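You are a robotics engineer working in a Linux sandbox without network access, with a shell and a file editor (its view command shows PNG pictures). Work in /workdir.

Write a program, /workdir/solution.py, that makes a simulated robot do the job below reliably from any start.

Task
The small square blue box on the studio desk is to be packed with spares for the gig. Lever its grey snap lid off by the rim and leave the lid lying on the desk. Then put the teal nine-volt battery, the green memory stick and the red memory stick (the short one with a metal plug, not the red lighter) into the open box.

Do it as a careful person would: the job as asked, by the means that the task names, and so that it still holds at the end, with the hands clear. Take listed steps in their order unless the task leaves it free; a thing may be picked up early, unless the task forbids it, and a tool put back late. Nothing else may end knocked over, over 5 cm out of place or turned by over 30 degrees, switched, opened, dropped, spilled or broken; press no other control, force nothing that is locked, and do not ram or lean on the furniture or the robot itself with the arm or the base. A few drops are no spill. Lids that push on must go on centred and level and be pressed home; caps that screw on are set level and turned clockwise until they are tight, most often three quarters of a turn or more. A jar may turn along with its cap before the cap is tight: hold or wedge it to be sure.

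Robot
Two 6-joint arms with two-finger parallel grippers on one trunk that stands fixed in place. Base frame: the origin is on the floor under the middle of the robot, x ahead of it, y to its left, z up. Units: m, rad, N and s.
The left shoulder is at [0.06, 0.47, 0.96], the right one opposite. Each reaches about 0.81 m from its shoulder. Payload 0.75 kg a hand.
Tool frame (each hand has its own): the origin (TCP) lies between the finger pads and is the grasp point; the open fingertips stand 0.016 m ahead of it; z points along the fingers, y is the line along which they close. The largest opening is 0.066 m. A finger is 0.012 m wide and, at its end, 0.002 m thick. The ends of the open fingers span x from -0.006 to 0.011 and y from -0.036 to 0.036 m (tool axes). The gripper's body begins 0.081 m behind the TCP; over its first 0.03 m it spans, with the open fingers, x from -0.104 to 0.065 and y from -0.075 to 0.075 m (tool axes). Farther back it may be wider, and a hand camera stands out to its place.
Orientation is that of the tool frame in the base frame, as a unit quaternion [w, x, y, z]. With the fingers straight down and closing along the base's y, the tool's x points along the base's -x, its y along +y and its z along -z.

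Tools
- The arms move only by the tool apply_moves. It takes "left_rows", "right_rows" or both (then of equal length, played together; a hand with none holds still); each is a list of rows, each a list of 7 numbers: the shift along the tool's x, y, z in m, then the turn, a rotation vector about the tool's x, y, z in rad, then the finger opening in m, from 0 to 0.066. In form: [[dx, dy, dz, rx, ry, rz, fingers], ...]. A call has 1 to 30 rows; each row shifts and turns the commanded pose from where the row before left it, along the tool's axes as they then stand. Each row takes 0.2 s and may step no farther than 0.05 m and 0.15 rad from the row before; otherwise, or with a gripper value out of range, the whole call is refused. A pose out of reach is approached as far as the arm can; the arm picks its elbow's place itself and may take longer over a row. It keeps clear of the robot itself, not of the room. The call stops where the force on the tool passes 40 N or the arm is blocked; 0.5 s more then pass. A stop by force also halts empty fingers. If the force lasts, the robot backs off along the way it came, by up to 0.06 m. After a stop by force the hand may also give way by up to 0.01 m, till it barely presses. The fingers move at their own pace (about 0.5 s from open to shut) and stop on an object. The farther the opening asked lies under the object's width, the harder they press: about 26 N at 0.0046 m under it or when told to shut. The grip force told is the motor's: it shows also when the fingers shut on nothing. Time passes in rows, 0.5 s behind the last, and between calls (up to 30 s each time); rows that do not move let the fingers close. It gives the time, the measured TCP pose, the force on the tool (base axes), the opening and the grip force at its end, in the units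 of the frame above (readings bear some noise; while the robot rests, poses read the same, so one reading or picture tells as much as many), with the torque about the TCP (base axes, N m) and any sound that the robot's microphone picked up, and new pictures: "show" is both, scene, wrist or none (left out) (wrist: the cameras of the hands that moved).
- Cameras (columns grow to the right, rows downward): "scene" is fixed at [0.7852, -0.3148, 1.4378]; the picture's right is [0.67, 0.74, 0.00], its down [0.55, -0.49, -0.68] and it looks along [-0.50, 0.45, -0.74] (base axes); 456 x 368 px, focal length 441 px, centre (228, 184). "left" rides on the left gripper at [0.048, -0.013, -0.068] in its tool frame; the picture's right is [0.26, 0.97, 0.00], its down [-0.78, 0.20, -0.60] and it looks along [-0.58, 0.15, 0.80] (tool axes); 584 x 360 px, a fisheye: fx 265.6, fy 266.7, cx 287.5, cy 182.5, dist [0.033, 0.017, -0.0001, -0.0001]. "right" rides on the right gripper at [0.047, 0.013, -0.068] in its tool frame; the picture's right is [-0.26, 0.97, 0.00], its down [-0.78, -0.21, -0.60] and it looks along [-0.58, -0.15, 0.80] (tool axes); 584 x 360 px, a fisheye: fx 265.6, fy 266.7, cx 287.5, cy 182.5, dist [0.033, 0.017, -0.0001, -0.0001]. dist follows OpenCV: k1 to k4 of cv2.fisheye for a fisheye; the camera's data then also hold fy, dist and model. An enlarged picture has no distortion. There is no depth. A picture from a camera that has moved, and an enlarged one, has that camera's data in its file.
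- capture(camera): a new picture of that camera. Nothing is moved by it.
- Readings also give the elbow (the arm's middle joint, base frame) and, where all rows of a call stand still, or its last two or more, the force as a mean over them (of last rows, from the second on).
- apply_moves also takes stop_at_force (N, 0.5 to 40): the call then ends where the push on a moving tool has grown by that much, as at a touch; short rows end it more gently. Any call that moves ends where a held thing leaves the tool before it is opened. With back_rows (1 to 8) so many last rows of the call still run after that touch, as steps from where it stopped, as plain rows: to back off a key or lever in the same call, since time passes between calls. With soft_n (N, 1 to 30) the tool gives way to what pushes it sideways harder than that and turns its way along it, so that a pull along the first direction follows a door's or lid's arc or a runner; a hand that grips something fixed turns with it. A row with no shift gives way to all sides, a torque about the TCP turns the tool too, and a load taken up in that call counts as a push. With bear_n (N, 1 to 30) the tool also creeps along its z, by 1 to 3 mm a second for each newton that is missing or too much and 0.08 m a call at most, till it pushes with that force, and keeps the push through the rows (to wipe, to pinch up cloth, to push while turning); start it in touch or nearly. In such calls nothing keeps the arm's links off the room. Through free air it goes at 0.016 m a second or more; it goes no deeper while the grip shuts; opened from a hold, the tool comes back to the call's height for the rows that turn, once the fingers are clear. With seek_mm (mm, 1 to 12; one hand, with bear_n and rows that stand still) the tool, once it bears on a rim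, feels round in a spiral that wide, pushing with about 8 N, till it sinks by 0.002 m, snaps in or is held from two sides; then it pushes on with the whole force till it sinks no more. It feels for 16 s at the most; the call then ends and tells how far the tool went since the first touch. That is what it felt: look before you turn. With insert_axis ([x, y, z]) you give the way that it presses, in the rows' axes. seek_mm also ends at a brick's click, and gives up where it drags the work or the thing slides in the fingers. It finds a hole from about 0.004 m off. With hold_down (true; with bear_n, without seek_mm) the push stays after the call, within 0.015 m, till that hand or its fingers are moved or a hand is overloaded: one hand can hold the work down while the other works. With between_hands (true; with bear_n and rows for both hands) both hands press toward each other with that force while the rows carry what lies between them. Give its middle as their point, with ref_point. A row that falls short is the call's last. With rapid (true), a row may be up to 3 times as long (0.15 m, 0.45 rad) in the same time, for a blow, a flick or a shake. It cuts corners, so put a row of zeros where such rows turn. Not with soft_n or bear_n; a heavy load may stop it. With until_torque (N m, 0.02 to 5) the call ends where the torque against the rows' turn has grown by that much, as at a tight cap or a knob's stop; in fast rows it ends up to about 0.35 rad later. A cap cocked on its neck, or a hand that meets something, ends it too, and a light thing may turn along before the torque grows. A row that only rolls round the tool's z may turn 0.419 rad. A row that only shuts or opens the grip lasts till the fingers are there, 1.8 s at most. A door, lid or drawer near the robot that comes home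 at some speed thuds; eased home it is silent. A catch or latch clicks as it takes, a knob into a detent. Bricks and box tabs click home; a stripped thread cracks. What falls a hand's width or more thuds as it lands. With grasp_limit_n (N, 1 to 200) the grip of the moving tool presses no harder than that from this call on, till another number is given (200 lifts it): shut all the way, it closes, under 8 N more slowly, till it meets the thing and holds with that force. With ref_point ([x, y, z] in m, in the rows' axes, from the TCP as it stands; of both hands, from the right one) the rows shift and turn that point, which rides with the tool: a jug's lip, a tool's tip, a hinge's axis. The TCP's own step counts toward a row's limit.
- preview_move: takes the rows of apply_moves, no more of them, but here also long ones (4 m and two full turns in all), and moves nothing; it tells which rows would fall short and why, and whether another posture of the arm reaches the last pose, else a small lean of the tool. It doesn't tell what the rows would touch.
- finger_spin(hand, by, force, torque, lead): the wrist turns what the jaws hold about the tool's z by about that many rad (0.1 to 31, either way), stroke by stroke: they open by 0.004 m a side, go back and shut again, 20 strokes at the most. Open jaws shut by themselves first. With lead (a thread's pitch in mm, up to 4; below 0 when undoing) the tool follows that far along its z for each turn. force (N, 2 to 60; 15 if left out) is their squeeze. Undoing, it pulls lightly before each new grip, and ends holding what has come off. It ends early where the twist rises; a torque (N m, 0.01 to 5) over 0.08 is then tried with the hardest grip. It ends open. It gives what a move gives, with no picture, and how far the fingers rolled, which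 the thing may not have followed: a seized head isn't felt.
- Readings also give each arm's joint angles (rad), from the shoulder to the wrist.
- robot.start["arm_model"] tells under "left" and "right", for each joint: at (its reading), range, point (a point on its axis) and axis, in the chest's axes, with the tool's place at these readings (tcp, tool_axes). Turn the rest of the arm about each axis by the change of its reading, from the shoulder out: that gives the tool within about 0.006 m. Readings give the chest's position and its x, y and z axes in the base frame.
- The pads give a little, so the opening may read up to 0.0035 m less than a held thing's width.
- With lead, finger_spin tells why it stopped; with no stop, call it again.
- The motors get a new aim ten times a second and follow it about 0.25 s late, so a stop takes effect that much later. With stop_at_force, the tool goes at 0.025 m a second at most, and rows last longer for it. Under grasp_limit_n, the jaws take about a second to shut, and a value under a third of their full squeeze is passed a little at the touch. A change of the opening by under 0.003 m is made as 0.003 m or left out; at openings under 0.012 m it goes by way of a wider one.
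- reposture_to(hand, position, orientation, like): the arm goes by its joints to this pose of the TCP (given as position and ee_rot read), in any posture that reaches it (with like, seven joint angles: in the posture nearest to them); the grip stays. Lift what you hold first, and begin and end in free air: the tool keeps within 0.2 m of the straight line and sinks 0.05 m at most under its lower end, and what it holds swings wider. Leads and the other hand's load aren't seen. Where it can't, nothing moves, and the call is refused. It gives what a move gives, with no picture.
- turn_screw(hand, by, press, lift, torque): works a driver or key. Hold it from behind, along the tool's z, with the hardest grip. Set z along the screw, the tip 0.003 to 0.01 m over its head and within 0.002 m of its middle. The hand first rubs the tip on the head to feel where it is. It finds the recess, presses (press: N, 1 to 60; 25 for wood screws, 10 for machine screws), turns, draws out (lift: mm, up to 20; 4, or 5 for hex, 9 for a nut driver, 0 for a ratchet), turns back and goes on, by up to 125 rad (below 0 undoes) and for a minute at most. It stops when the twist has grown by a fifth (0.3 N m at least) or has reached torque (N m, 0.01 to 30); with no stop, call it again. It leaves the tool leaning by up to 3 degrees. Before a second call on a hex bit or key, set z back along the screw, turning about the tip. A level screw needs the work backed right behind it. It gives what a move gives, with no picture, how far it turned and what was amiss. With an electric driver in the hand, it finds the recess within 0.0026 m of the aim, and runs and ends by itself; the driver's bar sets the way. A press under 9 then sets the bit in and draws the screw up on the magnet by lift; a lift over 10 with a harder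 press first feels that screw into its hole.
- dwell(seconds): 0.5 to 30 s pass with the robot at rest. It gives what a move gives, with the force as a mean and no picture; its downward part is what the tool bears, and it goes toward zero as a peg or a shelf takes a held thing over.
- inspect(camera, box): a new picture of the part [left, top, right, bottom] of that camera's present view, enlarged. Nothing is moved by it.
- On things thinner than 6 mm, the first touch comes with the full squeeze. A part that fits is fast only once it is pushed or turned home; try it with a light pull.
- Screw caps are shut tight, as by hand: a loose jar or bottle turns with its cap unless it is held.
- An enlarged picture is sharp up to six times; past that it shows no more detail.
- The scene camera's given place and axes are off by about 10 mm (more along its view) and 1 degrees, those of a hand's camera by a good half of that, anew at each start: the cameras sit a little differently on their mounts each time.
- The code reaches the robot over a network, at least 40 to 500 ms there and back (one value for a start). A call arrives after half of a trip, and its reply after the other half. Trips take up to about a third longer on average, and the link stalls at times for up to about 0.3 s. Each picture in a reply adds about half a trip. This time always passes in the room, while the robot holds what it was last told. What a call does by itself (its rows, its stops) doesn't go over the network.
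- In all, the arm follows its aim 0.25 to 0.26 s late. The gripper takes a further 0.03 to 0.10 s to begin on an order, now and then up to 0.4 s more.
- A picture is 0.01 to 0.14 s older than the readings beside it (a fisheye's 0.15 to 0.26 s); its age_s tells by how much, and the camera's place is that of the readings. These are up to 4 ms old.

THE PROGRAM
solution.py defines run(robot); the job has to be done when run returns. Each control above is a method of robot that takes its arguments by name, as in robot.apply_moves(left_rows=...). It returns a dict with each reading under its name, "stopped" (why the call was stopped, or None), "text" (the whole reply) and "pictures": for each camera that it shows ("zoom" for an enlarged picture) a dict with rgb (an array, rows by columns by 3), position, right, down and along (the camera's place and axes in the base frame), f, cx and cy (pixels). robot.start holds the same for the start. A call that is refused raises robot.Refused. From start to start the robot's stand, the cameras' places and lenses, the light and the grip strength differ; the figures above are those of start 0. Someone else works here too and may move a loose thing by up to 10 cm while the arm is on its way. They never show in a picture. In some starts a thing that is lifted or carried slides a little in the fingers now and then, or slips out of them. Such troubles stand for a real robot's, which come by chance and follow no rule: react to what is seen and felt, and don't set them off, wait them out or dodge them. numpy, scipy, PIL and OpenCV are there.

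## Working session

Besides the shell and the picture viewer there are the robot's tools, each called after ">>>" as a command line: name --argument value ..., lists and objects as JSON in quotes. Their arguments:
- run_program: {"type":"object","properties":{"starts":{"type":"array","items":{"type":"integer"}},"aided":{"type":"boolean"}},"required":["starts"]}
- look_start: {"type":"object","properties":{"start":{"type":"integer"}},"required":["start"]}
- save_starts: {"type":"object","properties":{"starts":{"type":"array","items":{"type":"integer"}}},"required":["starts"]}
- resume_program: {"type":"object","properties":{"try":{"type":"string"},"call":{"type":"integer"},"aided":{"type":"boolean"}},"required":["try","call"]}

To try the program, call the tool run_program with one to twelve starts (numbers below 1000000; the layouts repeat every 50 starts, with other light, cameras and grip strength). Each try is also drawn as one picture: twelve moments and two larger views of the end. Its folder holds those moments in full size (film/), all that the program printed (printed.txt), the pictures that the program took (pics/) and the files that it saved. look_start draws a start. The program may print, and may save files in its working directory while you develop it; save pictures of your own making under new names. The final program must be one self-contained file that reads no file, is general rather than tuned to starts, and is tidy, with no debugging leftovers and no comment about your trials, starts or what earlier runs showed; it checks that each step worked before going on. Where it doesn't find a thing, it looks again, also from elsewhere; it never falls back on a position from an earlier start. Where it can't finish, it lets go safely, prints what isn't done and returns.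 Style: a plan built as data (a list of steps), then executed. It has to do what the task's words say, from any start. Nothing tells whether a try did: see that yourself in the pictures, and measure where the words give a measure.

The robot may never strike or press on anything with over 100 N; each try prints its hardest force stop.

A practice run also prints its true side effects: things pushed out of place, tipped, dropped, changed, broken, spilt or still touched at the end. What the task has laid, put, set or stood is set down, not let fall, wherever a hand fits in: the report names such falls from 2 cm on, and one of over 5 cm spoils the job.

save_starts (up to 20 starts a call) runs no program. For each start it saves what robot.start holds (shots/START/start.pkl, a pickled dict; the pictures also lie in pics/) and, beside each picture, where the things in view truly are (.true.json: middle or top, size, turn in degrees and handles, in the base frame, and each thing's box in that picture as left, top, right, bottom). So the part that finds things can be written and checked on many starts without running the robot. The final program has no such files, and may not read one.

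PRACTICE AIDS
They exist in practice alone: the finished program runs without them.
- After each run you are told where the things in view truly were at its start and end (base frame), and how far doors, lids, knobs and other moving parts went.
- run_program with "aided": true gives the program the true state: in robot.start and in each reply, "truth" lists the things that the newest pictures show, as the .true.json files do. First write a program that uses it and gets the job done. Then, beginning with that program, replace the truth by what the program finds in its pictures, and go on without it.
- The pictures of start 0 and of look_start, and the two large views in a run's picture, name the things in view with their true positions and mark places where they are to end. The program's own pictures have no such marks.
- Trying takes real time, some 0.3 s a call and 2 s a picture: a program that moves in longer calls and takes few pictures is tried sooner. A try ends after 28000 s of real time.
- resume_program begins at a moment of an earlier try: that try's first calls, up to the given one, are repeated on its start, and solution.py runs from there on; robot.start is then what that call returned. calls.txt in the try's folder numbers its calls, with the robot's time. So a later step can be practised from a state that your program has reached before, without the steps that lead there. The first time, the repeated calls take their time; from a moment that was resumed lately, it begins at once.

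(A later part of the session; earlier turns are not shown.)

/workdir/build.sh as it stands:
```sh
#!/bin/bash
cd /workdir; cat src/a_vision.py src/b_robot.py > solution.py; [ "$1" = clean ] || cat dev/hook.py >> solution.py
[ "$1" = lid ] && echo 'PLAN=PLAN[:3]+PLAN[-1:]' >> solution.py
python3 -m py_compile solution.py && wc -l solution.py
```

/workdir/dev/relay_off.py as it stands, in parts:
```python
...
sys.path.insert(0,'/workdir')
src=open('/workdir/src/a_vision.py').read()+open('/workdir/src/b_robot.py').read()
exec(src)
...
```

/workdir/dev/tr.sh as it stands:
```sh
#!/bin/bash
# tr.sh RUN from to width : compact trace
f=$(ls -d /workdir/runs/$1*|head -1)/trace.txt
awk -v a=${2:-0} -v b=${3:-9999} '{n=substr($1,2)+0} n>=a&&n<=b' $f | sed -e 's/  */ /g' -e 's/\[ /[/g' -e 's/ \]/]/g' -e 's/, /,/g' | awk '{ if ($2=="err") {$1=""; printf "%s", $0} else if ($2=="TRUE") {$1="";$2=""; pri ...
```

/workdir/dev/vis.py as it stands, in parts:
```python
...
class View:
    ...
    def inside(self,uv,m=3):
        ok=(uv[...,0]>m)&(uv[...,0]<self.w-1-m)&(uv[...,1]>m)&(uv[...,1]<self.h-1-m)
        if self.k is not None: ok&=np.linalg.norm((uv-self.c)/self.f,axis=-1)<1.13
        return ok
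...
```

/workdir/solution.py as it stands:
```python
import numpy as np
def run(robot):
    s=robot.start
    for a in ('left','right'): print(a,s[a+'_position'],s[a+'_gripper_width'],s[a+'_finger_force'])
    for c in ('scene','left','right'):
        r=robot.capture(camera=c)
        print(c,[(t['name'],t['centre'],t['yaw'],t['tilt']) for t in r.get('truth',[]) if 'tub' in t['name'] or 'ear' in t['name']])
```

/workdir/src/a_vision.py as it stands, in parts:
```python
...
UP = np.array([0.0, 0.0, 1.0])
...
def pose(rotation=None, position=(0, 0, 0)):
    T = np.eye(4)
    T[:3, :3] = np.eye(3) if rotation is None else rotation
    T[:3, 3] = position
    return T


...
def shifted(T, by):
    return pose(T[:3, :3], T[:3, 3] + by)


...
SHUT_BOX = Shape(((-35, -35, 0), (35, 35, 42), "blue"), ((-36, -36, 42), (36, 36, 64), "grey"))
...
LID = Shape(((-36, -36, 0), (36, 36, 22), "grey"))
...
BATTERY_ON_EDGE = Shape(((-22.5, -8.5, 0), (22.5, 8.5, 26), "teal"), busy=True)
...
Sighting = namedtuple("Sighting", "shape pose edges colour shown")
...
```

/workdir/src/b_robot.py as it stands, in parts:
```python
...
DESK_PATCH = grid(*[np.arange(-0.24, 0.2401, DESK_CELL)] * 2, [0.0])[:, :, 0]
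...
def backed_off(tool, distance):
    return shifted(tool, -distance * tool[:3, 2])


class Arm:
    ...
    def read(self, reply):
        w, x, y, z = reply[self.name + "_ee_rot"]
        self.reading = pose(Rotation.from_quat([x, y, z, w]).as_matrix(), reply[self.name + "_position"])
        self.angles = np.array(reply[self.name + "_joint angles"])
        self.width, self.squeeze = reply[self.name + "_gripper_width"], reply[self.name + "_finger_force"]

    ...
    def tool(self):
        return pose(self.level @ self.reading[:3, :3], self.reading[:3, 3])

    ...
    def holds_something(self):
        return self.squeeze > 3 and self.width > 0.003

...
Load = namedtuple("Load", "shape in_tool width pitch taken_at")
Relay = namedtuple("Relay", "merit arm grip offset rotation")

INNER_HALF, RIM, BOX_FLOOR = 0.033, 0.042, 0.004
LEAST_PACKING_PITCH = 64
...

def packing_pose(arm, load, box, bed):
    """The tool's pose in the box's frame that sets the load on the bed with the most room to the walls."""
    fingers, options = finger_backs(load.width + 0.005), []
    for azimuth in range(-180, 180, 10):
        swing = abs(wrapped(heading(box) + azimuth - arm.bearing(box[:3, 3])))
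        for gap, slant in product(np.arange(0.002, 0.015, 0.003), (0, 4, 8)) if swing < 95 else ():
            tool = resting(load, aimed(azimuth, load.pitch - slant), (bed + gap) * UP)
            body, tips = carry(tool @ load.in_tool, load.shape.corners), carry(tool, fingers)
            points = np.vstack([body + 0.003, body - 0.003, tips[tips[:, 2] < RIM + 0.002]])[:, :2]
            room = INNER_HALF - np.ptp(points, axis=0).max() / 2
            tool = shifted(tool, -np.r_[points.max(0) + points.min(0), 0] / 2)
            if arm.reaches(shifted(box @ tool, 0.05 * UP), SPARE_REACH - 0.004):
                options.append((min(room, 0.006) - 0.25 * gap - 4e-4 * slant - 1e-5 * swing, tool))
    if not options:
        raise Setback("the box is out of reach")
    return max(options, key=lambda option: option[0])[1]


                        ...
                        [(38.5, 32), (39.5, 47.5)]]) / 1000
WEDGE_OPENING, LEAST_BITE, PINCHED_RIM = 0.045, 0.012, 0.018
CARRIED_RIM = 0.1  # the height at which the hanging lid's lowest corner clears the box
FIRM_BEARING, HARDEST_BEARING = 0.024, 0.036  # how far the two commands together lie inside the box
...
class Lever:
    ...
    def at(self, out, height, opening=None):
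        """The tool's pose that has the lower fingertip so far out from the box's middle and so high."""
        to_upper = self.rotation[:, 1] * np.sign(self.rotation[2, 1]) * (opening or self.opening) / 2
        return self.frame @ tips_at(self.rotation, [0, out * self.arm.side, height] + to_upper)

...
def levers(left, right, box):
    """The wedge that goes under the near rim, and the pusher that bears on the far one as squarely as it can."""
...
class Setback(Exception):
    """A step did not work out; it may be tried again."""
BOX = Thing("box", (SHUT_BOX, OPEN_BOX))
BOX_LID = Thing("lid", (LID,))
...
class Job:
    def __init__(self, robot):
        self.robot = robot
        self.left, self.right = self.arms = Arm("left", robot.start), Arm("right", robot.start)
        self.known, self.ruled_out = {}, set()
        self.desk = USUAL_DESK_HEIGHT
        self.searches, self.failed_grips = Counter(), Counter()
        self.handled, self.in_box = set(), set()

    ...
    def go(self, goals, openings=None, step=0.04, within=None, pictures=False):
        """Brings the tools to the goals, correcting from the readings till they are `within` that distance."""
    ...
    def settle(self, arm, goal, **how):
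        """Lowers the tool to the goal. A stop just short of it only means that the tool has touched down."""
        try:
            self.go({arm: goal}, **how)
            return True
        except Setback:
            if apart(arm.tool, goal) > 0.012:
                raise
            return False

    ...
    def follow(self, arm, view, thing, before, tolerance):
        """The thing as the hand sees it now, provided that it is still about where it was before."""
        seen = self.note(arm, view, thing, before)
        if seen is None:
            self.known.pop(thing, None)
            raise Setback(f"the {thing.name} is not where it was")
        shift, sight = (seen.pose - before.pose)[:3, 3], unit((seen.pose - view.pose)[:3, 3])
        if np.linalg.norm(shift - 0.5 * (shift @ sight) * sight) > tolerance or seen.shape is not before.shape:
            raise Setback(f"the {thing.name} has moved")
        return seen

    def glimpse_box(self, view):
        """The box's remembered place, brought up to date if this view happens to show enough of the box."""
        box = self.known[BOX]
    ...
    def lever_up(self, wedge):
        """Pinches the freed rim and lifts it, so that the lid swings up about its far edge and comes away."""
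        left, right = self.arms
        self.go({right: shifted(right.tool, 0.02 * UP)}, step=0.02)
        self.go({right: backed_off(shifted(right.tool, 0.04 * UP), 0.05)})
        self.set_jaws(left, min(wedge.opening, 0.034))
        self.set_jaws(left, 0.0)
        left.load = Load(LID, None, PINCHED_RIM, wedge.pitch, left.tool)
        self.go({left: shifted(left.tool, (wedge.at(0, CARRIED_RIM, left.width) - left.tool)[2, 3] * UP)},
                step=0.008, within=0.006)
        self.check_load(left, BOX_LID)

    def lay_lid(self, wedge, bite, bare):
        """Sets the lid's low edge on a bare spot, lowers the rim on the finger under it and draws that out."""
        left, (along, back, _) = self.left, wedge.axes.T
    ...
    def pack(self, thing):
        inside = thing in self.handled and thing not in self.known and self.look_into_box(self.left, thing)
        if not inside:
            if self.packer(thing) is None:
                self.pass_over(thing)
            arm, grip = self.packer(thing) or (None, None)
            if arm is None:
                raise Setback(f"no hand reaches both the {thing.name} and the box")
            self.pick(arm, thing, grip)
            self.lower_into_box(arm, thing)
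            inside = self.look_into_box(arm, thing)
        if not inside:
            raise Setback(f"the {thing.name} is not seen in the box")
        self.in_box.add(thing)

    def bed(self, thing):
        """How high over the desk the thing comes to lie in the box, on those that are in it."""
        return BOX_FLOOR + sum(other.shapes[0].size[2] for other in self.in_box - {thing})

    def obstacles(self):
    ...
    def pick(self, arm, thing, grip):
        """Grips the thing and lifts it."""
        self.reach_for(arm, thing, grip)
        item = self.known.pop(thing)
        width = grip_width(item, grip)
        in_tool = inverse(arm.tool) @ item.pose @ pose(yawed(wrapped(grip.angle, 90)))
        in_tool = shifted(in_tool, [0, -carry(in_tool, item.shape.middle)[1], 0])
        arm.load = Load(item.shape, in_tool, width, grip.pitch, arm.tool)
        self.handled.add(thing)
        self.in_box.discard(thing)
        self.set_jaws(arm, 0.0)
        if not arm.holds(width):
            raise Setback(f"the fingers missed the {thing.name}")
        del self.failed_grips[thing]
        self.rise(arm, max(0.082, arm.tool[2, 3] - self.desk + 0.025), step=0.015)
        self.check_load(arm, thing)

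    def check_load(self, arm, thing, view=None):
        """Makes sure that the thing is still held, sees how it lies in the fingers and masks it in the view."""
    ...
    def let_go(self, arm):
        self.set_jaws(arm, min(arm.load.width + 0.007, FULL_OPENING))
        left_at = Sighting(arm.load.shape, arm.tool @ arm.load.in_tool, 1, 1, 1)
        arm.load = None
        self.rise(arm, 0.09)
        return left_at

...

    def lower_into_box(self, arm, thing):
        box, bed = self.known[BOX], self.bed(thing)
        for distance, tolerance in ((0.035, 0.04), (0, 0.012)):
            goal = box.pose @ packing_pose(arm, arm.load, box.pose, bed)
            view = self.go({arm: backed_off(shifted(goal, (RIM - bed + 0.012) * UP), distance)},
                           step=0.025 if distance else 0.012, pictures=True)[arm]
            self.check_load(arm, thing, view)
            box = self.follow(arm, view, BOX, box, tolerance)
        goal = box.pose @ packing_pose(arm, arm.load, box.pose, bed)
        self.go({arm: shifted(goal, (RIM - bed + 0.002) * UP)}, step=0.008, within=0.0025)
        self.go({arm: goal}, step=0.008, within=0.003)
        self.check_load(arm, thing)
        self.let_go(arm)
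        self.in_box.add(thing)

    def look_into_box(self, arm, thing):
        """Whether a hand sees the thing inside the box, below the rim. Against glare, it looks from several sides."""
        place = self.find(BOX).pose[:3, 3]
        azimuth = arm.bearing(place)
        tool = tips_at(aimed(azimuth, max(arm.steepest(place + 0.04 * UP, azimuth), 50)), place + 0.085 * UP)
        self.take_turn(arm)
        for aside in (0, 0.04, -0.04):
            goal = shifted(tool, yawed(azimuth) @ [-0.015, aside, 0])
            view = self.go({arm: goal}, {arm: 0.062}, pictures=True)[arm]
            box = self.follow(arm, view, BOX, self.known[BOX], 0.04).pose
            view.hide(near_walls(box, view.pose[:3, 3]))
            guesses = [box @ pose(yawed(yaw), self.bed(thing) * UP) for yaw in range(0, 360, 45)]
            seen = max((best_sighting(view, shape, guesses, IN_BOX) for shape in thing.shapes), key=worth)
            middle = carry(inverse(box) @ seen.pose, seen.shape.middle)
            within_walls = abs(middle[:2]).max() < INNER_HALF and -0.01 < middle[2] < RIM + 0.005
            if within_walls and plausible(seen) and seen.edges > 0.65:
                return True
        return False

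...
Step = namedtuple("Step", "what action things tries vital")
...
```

```bash
cd /workdir && cp src/b_robot.py dev/b_robot_081.py && python3 - <<'E'
p='/workdir/src/b_robot.py'
s=open(p).read()
def rep(a,b,n=1):
    global s
    assert s.count(a)==n,(a,s.count(a))
    s=s.replace(a,b)
rep("CARRIED_RIM = 0.1  # the height at which the hanging lid's lowest corner clears the box",
    "CARRIED_RIM = 0.13  # the height at which the lid clears the box, however steeply it hangs")
rep("return self.squeeze > 3 and self.width > 0.003","return self.squeeze > 3 and self.width > 0.001")
rep("WEDGE_OPENING, LEAST_BITE, PINCHED_RIM = 0.045, 0.012, 0.018","WEDGE_OPENING, LEAST_BITE = 0.045, 0.012")
rep("""        left.load = Load(LID, None, PINCHED_RIM, wedge.pitch, left.tool)
""","""        left.load = Load(LID, None, left.width, wedge.pitch, left.tool)
""")
rep("""                step=0.008, within=0.006)
        self.check_load(left, BOX_LID)
""","""                step=0.008, within=0.006)
        if not left.holds_something:
            raise Setback("the lid slipped out of the fingers")
""")
rep("""        self.check_load(left, BOX_LID)
        self.go({left: shifted(down, edge_drop * UP)}, step=0.012)
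        left.load = None
""","""        if not left.holds_something:
            raise Setback("the lid slipped out of the fingers")
        left.load = None
        self.go({left: shifted(down, edge_drop * UP)}, step=0.012)
""")
# side by side
rep('''def packing_pose(arm, load, box, bed):
    """The tool's pose in the box's frame that sets the load on the bed with the most room to the walls."""
''','''def packing_pose(arm, load, box, berth):
    """The tool's pose in the box's frame that sets the load into its berth with the most room to the walls."""
''')
rep("(bed + gap) * UP)","(berth.height + gap) * UP)")
rep("""            room = INNER_HALF - np.ptp(points, axis=0).max() / 2
""","""            points = np.vstack([points, points + berth.neighbour * tool[:2, 1]])
            room = INNER_HALF - np.ptp(points, axis=0).max() / 2
""")
rep("""Relay = namedtuple("Relay", "merit arm grip offset rotation")
""","""Relay = namedtuple("Relay", "merit arm grip offset rotation")
Berth = namedtuple("Berth", "height neighbour")  # over the desk, and how far aside a neighbour's middle lies
""")
rep('''    def bed(self, thing):
        """How high over the desk the thing comes to lie in the box, on those that are in it."""
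        return BOX_FLOOR + sum(other.shapes[0].size[2] for other in self.in_box - {thing})
''','''    def berth(self, thing):
        """Where the thing is to lie in the box: on the pile, or side by side where that would pass the rim."""
        below = [shape for other, shape in self.in_box.items() if other is not thing]
        if BATTERY_ON_EDGE in below:
            return Berth(BOX_FLOOR + BATTERY_ON_EDGE.size[2], 0.023 * (-1) ** len(below))
        return Berth(BOX_FLOOR + sum(shape.size[2] for shape in below), 0)
''')
rep("self.handled, self.in_box = set(), set()","self.handled, self.in_box = set(), {}")
rep("""            raise Setback(f"the {thing.name} is not seen in the box")
        self.in_box.add(thing)
""","""            raise Setback(f"the {thing.name} is not seen in the box")
        self.in_box.setdefault(thing, inside.shape)
""")
rep("self.in_box.discard(thing)","self.in_box.pop(thing, None)")
old=s[s.index("    def lower_into_box(self"):s.index("    def look_into_box(")]
rep(old,'''    def lower_into_box(self, arm, thing):
        box, berth = self.known[BOX], self.berth(thing)
        depth = RIM - berth.height
        for distance, tolerance in ((0.035, 0.04), (0, 0.012)):
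            goal = box.pose @ packing_pose(arm, arm.load, box.pose, berth)
            view = self.go({arm: backed_off(shifted(goal, (depth + 0.012) * UP), distance)},
                           step=0.025 if distance else 0.012, pictures=True)[arm]
            self.check_load(arm, thing, view)
            box = self.follow(arm, view, BOX, box, tolerance)
        goal = box.pose @ packing_pose(arm, arm.load, box.pose, berth)
        self.go({arm: shifted(goal, (depth + 0.002) * UP)}, step=0.008, within=0.0025)
        self.go({arm: goal}, step=0.008, within=0.003)
        self.check_load(arm, thing)
        self.in_box[thing] = self.let_go(arm).shape

''')
rep('''"""Whether a hand sees the thing inside the box, below the rim. Against glare, it looks from several sides."""''',
    '''"""The thing as a hand sees it inside the box, or None. Against glare, it looks from several sides."""''')
rep("self.bed(thing) * UP","self.berth(thing).height * UP")
rep("""                return True
        return False

    # ---- after a setback""","""                return seen
        return None

    # ---- after a setback""")
open(p,'w').write(s)
E
grep -n "bed\b\|PINCHED" src/b_robot.py; sed -n '/^def packing_pose/,/^# ----/p' src/b_robot.py
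cat > dev/from_hang.py <<'E'

# ======== resume with the lid hanging
def _from_hang(job):
    L=job.left; L.opening=0.0; L.command=shifted(L.reading,[0,0,0.012])
    box=Sighting(SHUT_BOX,pose(None,[0.388,0.075,0.747]),1,1,1); job.known[BOX]=box
    wedge,pusher=levers(job.left,job.right,box)
    L.load=Load(LID,None,L.width,wedge.pitch,L.tool)
    job.go({L: shifted(L.tool, (wedge.at(0, CARRIED_RIM, L.width) - L.tool)[2, 3] * UP)},step=0.008, within=0.006)
    job.robot.capture(camera='scene')
    job.lay_lid(wedge,0.012,(np.linalg.norm(DESK_PATCH,axis=-1)>0.05)*1.0)
    job.robot.capture(camera='scene')
PLAN=[Step('hang',_from_hang,(),1,False),PLAN[2],PLAN[-1]]
E
./build.sh; cat dev/from_hang.py >> solution.py
```

```text
def packing_pose(arm, load, box, berth):
    """The tool's pose in the box's frame that sets the load into its berth with the most room to the walls."""
    fingers, options = finger_backs(load.width + 0.005), []
    for azimuth in range(-180, 180, 10):
        swing = abs(wrapped(heading(box) + azimuth - arm.bearing(box[:3, 3])))
        for gap, slant in product(np.arange(0.002, 0.015, 0.003), (0, 4, 8)) if swing < 95 else ():
            tool = resting(load, aimed(azimuth, load.pitch - slant), (berth.height + gap) * UP)
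            body, tips = carry(tool @ load.in_tool, load.shape.corners), carry(tool, fingers)
            points = np.vstack([body + 0.003, body - 0.003, tips[tips[:, 2] < RIM + 0.002]])[:, :2]
            points = np.vstack([points, points + berth.neighbour * tool[:2, 1]])
            room = INNER_HALF - np.ptp(points, axis=0).max() / 2
            tool = shifted(tool, -np.r_[points.max(0) + points.min(0), 0] / 2)
            if arm.reaches(shifted(box @ tool, 0.05 * UP), SPARE_REACH - 0.004):
                options.append((min(room, 0.006) - 0.25 * gap - 4e-4 * slant - 1e-5 * swing, tool))
    if not options:
        raise Setback("the box is out of reach")
    return max(options, key=lambda option: option[0])[1]


# ---------------------------------------------------------------- planning the levering
1478 solution.py
```

>>> resume_program --try "081_start308" --call 34 --aided true

```text
start 308: the program ran to its end; ended at 92 s after 16 calls; force stops 0; side effects: none; picture: runs/084_start308/film.png
truly, at the start (base frame, m): ear plug box middle [0.39, 0.08, 0.771], turned -90.0 degrees; nine volt battery middle [0.43, -0.14, 0.792], turned -90.0 degrees; memory stick middle [0.376, -0.08, 0.787], turned -90.0 degrees; memory stick middle [0.466, -0.07, 0.787], turned -90.0 degrees; ear plug box lid middle [0.39, 0.08, 0.803], turned -90.0 degrees; laptop lid middle [0.426, -0.191, 0.78], turned to -0.0 degrees (shut 0.0, open 103.0); video adapter middle [0.52, 0.115, 0.755], turned 76.0 degrees; white adapter lead middle [0.465, 0.027, 0.759]; laptop middle [0.433, -0.191, 0.761], turned -86.0 degrees; usb plug middle [0.466, 0.02, 0.754], turned 80.0 degrees; loose usb cable middle [0.559, 0.132, 0.755]; usb plug middle [0.577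, 0.266, 0.754], turned -62.0 degrees; jack plug middle [0.522, 0.006, 0.754], turned 13.0 degrees; loose audio cable middle [0.652, 0.109, 0.763]; usb plug middle [0.574, -0.019, 0.754], turned 38.0 degrees; loose usb cable middle [0.653, 0.081, 0.758]
truly, at the end (base frame, m): ear plug box middle [0.405, 0.12, 0.771], turned -64.0 degrees; nine volt battery middle [0.43, -0.14, 0.792], turned -90.0 degrees; memory stick middle [0.376, -0.08, 0.787], turned -90.0 degrees; memory stick middle [0.466, -0.07, 0.787], turned -90.0 degrees; ear plug box lid middle [0.408, 0.22, 0.761], turned 90.0 degrees; laptop lid middle [0.426, -0.191, 0.78], turned to -0.0 degrees (shut 0.0, open 103.0); kick fader middle [0.364, -0.498, 0.815], slid to -0.0 (shut 0.0, open 0.08); first f key middle [0.414, -0.524, 0.856], turned to -0.0 degrees (shut 0.0, open 4.0); laptop middle [0.433, -0.191, 0.761], turned -86.0 degrees; first f sharp key middle [0.434, -0.536, 0.865], turned to -0.0 degrees (shut 0.0, open 6.0); snare fader middle [0.364, -0.533, 0.815], slid to -0.0 (shut 0.0, open 0.08); first g key middle [0.41, -0.548, 0.855], turned to -0.0 degrees (shut 0.0, open 4.0); first g sharp key middle [0.434, -0.559, 0.865], turned to -0.0 degrees (shut 0.0, open 6.0); first a key middle [0.41, -0.57, 0.855], turned to -0.0 degrees (shut 0.0, open 4.0); hats fader middle [0.364, -0.567, 0.815], slid to -0.0 (shut 0.0, open 0.08); first a sharp key middle [0.434, -0.581, 0.865], turned to -0.0 degrees (shut 0.0, open 6.0)
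truly, parts that move: laptop lid turns from 0 (shut) to 103 (open) degrees: -0 at the start, -0 to -0 on the way, -0 at the end; kick fader slides from 0 (shut) to 80 (open) mm: -0 at the start, -0 to -0 on the way, -0 at the end; first f sharp key turns from 0 (shut) to 6 (open) degrees: -0 at the start, -0 to -0 on the way, -0 at the end; snare fader slides from 0 (shut) to 80 (open) mm: -0 at the start, -0 to -0 on the way, -0 at the end; first f key turns from 0 (shut) to 4 (open) degrees: -0 at the start, -0 to -0 on the way, -0 at the end; first g key turns from 0 (shut) to 4 (open) degrees: -0 at the start, -0 to -0 on the way, -0 at the end; first g sharp key turns from 0 (shut) to 6 (open) degrees: -0 at the start, -0 to -0 on the way, -0 at the end; first a key turns from 0 (shut) to 4 (open) degrees: -0 at the start, -0 to -0 on the way, -0 at the end
Done.
```

```bash
cd /workdir; dev/tr.sh 084_start308 0 99 170 | grep -v -e wide -e near | head -n 40; ls runs/084_start308/pics | grep png | tr '\n' ' '
```

```text
  T  box [405,120,771] y-64 t0 | battery [430,-140,792] y-90 t0 | stick [376,-80,787] y-90 t0 | stick [466,-70,787] y-90 t0 | lid [392,111,859] y90 t122
[1] l 388,107,894 lag -0,1,-13 w2.1 f23 F8 err 2,-0,-0
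[2] == lay_lid 
  T  lid [396,219,861] y89 t118
[3] l 390,219,893 lag 2,-2,-6 w2.1 f23 F14 err -1,-1,-0
  T  lid [399,206,783] y80 t136
[4] l 387,200,810 lag -3,-21,24 w3.4 f23 F37 err -4,-20,20
  T  lid [405,218,761] y87 t180
[5] l 394,216,791 lag 4,-5,4 w30.4 f0 F6
  T  lid [407,214,761] y88 t180
[6] l 398,213,788 lag 14,-4,19 w42.1 f0 F30 err 7,-2,11
  T  lid [408,246,787] y88 t114
[7] l 397,256,780 lag 15,-12,13 w43.9 f0 F15 err 6,-9,2
  T  lid [408,220,761] y90 t180
[8] l 393,282,796 lag 4,-6,-7 w45.5 f0 F17 err 2,-3,-7
[10] r 300,-299,995 lag 2,3,3 w18.2 f0 F13 err 0,1,5
[11] l 399,282,868 lag 2,-3,-8 w45.5 f0 F13 err 7,-0,-2
[12] l 322,126,954 lag 0,3,1 w60.3 f0 F17 err 2,1,-1
[13] l 317,163,952 lag 1,-1,-8 w60.3 f0 F17 err -2,3,-3
[14] l 298,300,986 lag 2,-2,-6 w60.3 f0 F14 err -2,-0,-5
[14] cpu 2.490669188
047_left.png 048_right.png 050_scene.png 059_scene.png 062_left.png 064_left.png 
```

View /workdir/runs/084_start308/film.png

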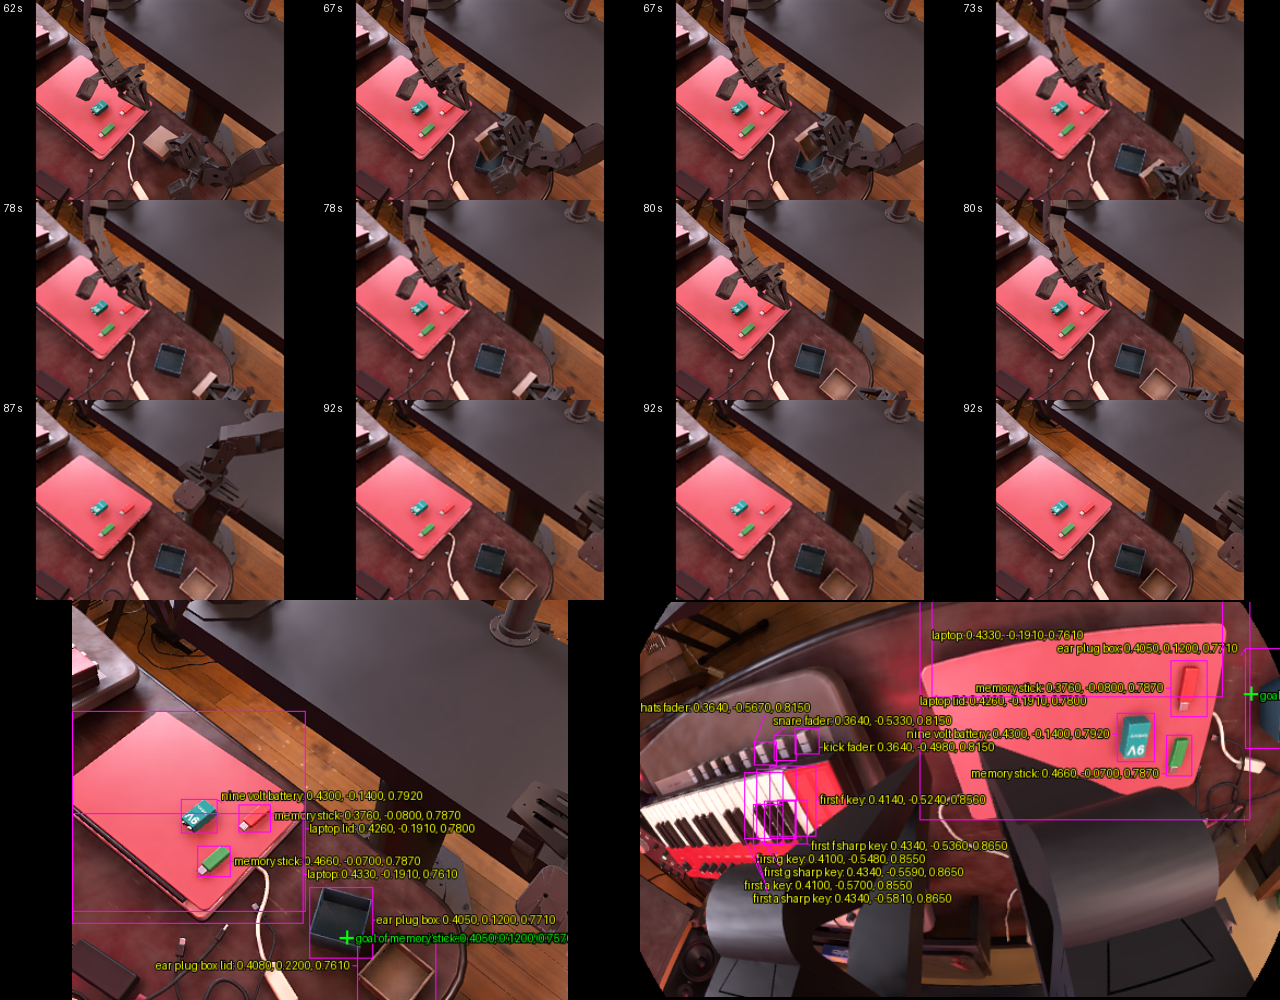

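```bash
cd /workdir && cat > dev/bite.py <<'E'
import glob,re,sys,numpy as np
c,s_=np.cos(np.radians(32)),np.sin(np.radians(32))
for d in sorted(sum((glob.glob(f'/workdir/runs/{a}_*') for a in sys.argv[1:]),[])):
    L=open(d+'/trace.txt').read().split('\n'); box=lid=None; rows=[]; stage=''
    for l in L:
        if 'TRUE' in l:
            for n,x,y,z,w,t in re.findall(r'(\w+) \[(\d+), (-?\d+), (\d+)\] y(-?\d+) t(\d+)',l):
                if n=='box': box=(int(x),int(y),int(w))
                if n=='lid': lid=(int(x),int(y),int(z),int(w),int(t))
        if '== ' in l: stage=l.split('== ')[1].strip()
        m=re.match(r'\[(\d+)\]\s+l (\d+),(-?\d+),(\d+) lag \S+ w(\S+) f(\d+)',l)
        if m and stage in('spring_snap','slide_lid','lever_up','lay_lid'): rows.append((stage,int(m[3]),int(m[4]),float(m[5]),box,lid,int(m[6])))
        if stage=='lay_lid' and m and sum(r[0]=='lay_lid' for r in rows)==1: break
    sp=[r for r in rows if r[0]=='spring_snap']
    if len(sp)<3: continue
    tip=lambda r:r[1]-16*c+r[3]/2*s_
    off=np.median([tip(r)-r[4][1]-35 for r in sp[-4:]])
    def bite(r):
        t=np.radians(r[5][4]); return r[5][1]+36*np.cos(t)+11*np.sin(t)-(tip(r)-off)
    lv=[r for r in rows if r[0]=='lever_up']; pre=[r for r in rows if r[0] in('spring_snap','slide_lid')][-1]
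    print(d[-8:],f'box{sp[0][4][:2]} slides{sum(r[0]=="slide_lid" for r in rows)} over{pre[5][1]-pre[4][1]+1} bite{bite(pre):.0f} ->',' '.join(f'{bite(r):.0f}(w{r[3]:.0f},t{r[5][4]})' for r in lv),f'f{lv[-1][6]}' if lv else '')
E
python3 dev/bite.py 076 078 079 080
```

```text
_start50 box(490, 81) slides0 over26 bite29 -> 23(w34,t23) 31(w16,t40) 31(w16,t42) f29
_start51 box(491, 132) slides0 over1 bite1 ->  
_start57 box(491, 132) slides0 over25 bite27 -> 26(w34,t18) 32(w16,t39) 34(w15,t40) 35(w15,t39) f23
_start62 box(491, 81) slides0 over21 bite21 -> 18(w34,t10) 24(w19,t31) 26(w16,t40) f33
_start68 box(490, 80) slides0 over19 bite20 -> 19(w34,t17) 19(w22,t26) 22(w18,t37) f33
_start80 box(490, 132) slides0 over17 bite19 -> 16(w34,t11) 18(w21,t27) 20(w18,t40) f33
start101 box(490, 132) slides1 over24 bite27 -> 30(w34,t28) 34(w14,t39) 33(w14,t39) f33
start103 box(440, 131) slides1 over18 bite18 -> 15(w34,t9) 16(w27,t14) 16(w19,t32) f21
start104 box(440, 33) slides0 over17 bite17 -> 16(w34,t8) 16(w24,t18) 17(w20,t31) f34
start105 box(440, 80) slides0 over17 bite18 -> 16(w34,t9) 16(w26,t16) 17(w20,t33) f24
start107 box(491, 131) slides0 over23 bite25 -> 22(w34,t13) 30(w16,t38) 31(w16,t40) f34
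start109 box(440, 130) slides0 over22 bite23 -> 21(w34,t19) 29(w16,t39) 28(w16,t40) f33
start112 box(490, 81) slides0 over18 bite19 -> 15(w34,t9) 17(w23,t21) 18(w19,t33) f33
start118 box(491, 81) slides1 over18 bite19 -> 20(w34,t11) 27(w18,t33) 28(w16,t40) f33
start125 box(490, 131) slides1 over16 bite17 -> 14(w34,t7) 15(w27,t13) 17(w20,t33) f21
start130 box(490, 131) slides0 over18 bite18 -> 17(w34,t11) 25(w18,t32) 27(w16,t40) f32
start213 box(490, 131) slides0 over19 bite20 -> 18(w34,t9) 24(w19,t32) 27(w16,t40) f33
start214 box(390, 80) slides1 over15 bite16 -> 12(w34,t7) 12(w26,t13) 11(w21,t28) f33
start215 box(440, 132) slides1 over17 bite18 -> 14(w34,t6) 14(w25,t16) 16(w20,t31) f27
start216 box(440, 31) slides0 over17 bite17 -> 14(w34,t9) 16(w22,t22) 17(w19,t34) f33
start217 box(440, 81) slides0 over15 bite15 -> 13(w34,t6) 14(w24,t18) 18(w19,t33) f33
start219 box(490, 132) slides1 over25 bite26 -> 29(w34,t22) 33(w15,t39) 33(w15,t39) f22
start220 box(390, 81) slides0 over17 bite18 -> 16(w34,t8) 17(w24,t18) 16(w19,t32) f33
start221 box(440, 131) slides1 over16 bite17 -> 14(w34,t7) 15(w24,t19) 15(w20,t31) f33
start222 box(440, 30) slides0 over18 bite18 -> 18(w34,t10) 24(w20,t30) 27(w16,t40) f33
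start223 box(440, 80) slides1 over17 bite18 -> 16(w34,t10) 19(w21,t28) 20(w19,t32) f33
start224 box(490, 80) slides0 over20 bite20 -> 17(w34,t9) 21(w23,t22) 28(w16,t40) f25
start226 box(390, 81) slides1 over15 bite17 -> 14(w34,t7) 14(w26,t11) 17(w20,t32) f22
start223 box(440, 81) slides0 over15 bite16 -> 13(w34,t7) 14(w23,t21) 17(w19,t32) f33
start227 box(440, 130) slides1 over19 bite20 -> 15(w34,t6) 16(w24,t19) 17(w19,t33) f32
start228 box(440, 30) slides0 over18 bite18 -> 14(w34,t7) 14(w25,t15) 17(w20,t31) 17(w20,t31) f33
start229 box(440, 81) slides0 over16 bite16 -> 14(w34,t5) 14(w24,t17) 18(w19,t32) f33
start231 box(390, 81) slides1 over16 bite16 -> 12(w34,t6) 13(w25,t15) 12(w20,t30) f33
start232 box(440, 132) slides2 over20 bite22 -> 17(w34,t12) 19(w23,t23) 20(w18,t37) f33
start233 box(440, 30) slides0 over17 bite17 -> 14(w34,t8) 15(w23,t21) 15(w20,t32) f33
start234 box(440, 81) slides0 over16 bite18 -> 13(w34,t7) 14(w25,t15) 17(w20,t32) f33
start235 box(390, 81) slides0 over15 bite16 -> 13(w34,t6) 14(w28,t10) 14(w21,t28) f20
start236 box(441, 131) slides0 over18 bite18 -> 13(w34,t6) 15(w25,t16) 18(w19,t32) f30
start237 box(440, 31) slides0 over17 bite18 -> 13(w34,t6) 13(w24,t17) 17(w19,t33) f33
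start238 box(440, 80) slides0 over16 bite17 -> 14(w34,t7) 14(w25,t17) 20(w19,t36) f24
```

```bash
cd /workdir && python3 - <<'E'
import cv2,numpy as np,glob
a=sorted(glob.glob('runs/083_start308/pics/*_left.png'))[-1]; b=sorted(glob.glob('runs/082_start308/pics/*_left.png'))[-1]
print(a,b)
cv2.imwrite('viz/t.png',np.hstack([cv2.imread(a),cv2.imread(b)]))
E
```

```text
runs/083_start308/pics/047_left.png runs/082_start308/pics/049_left.png
```

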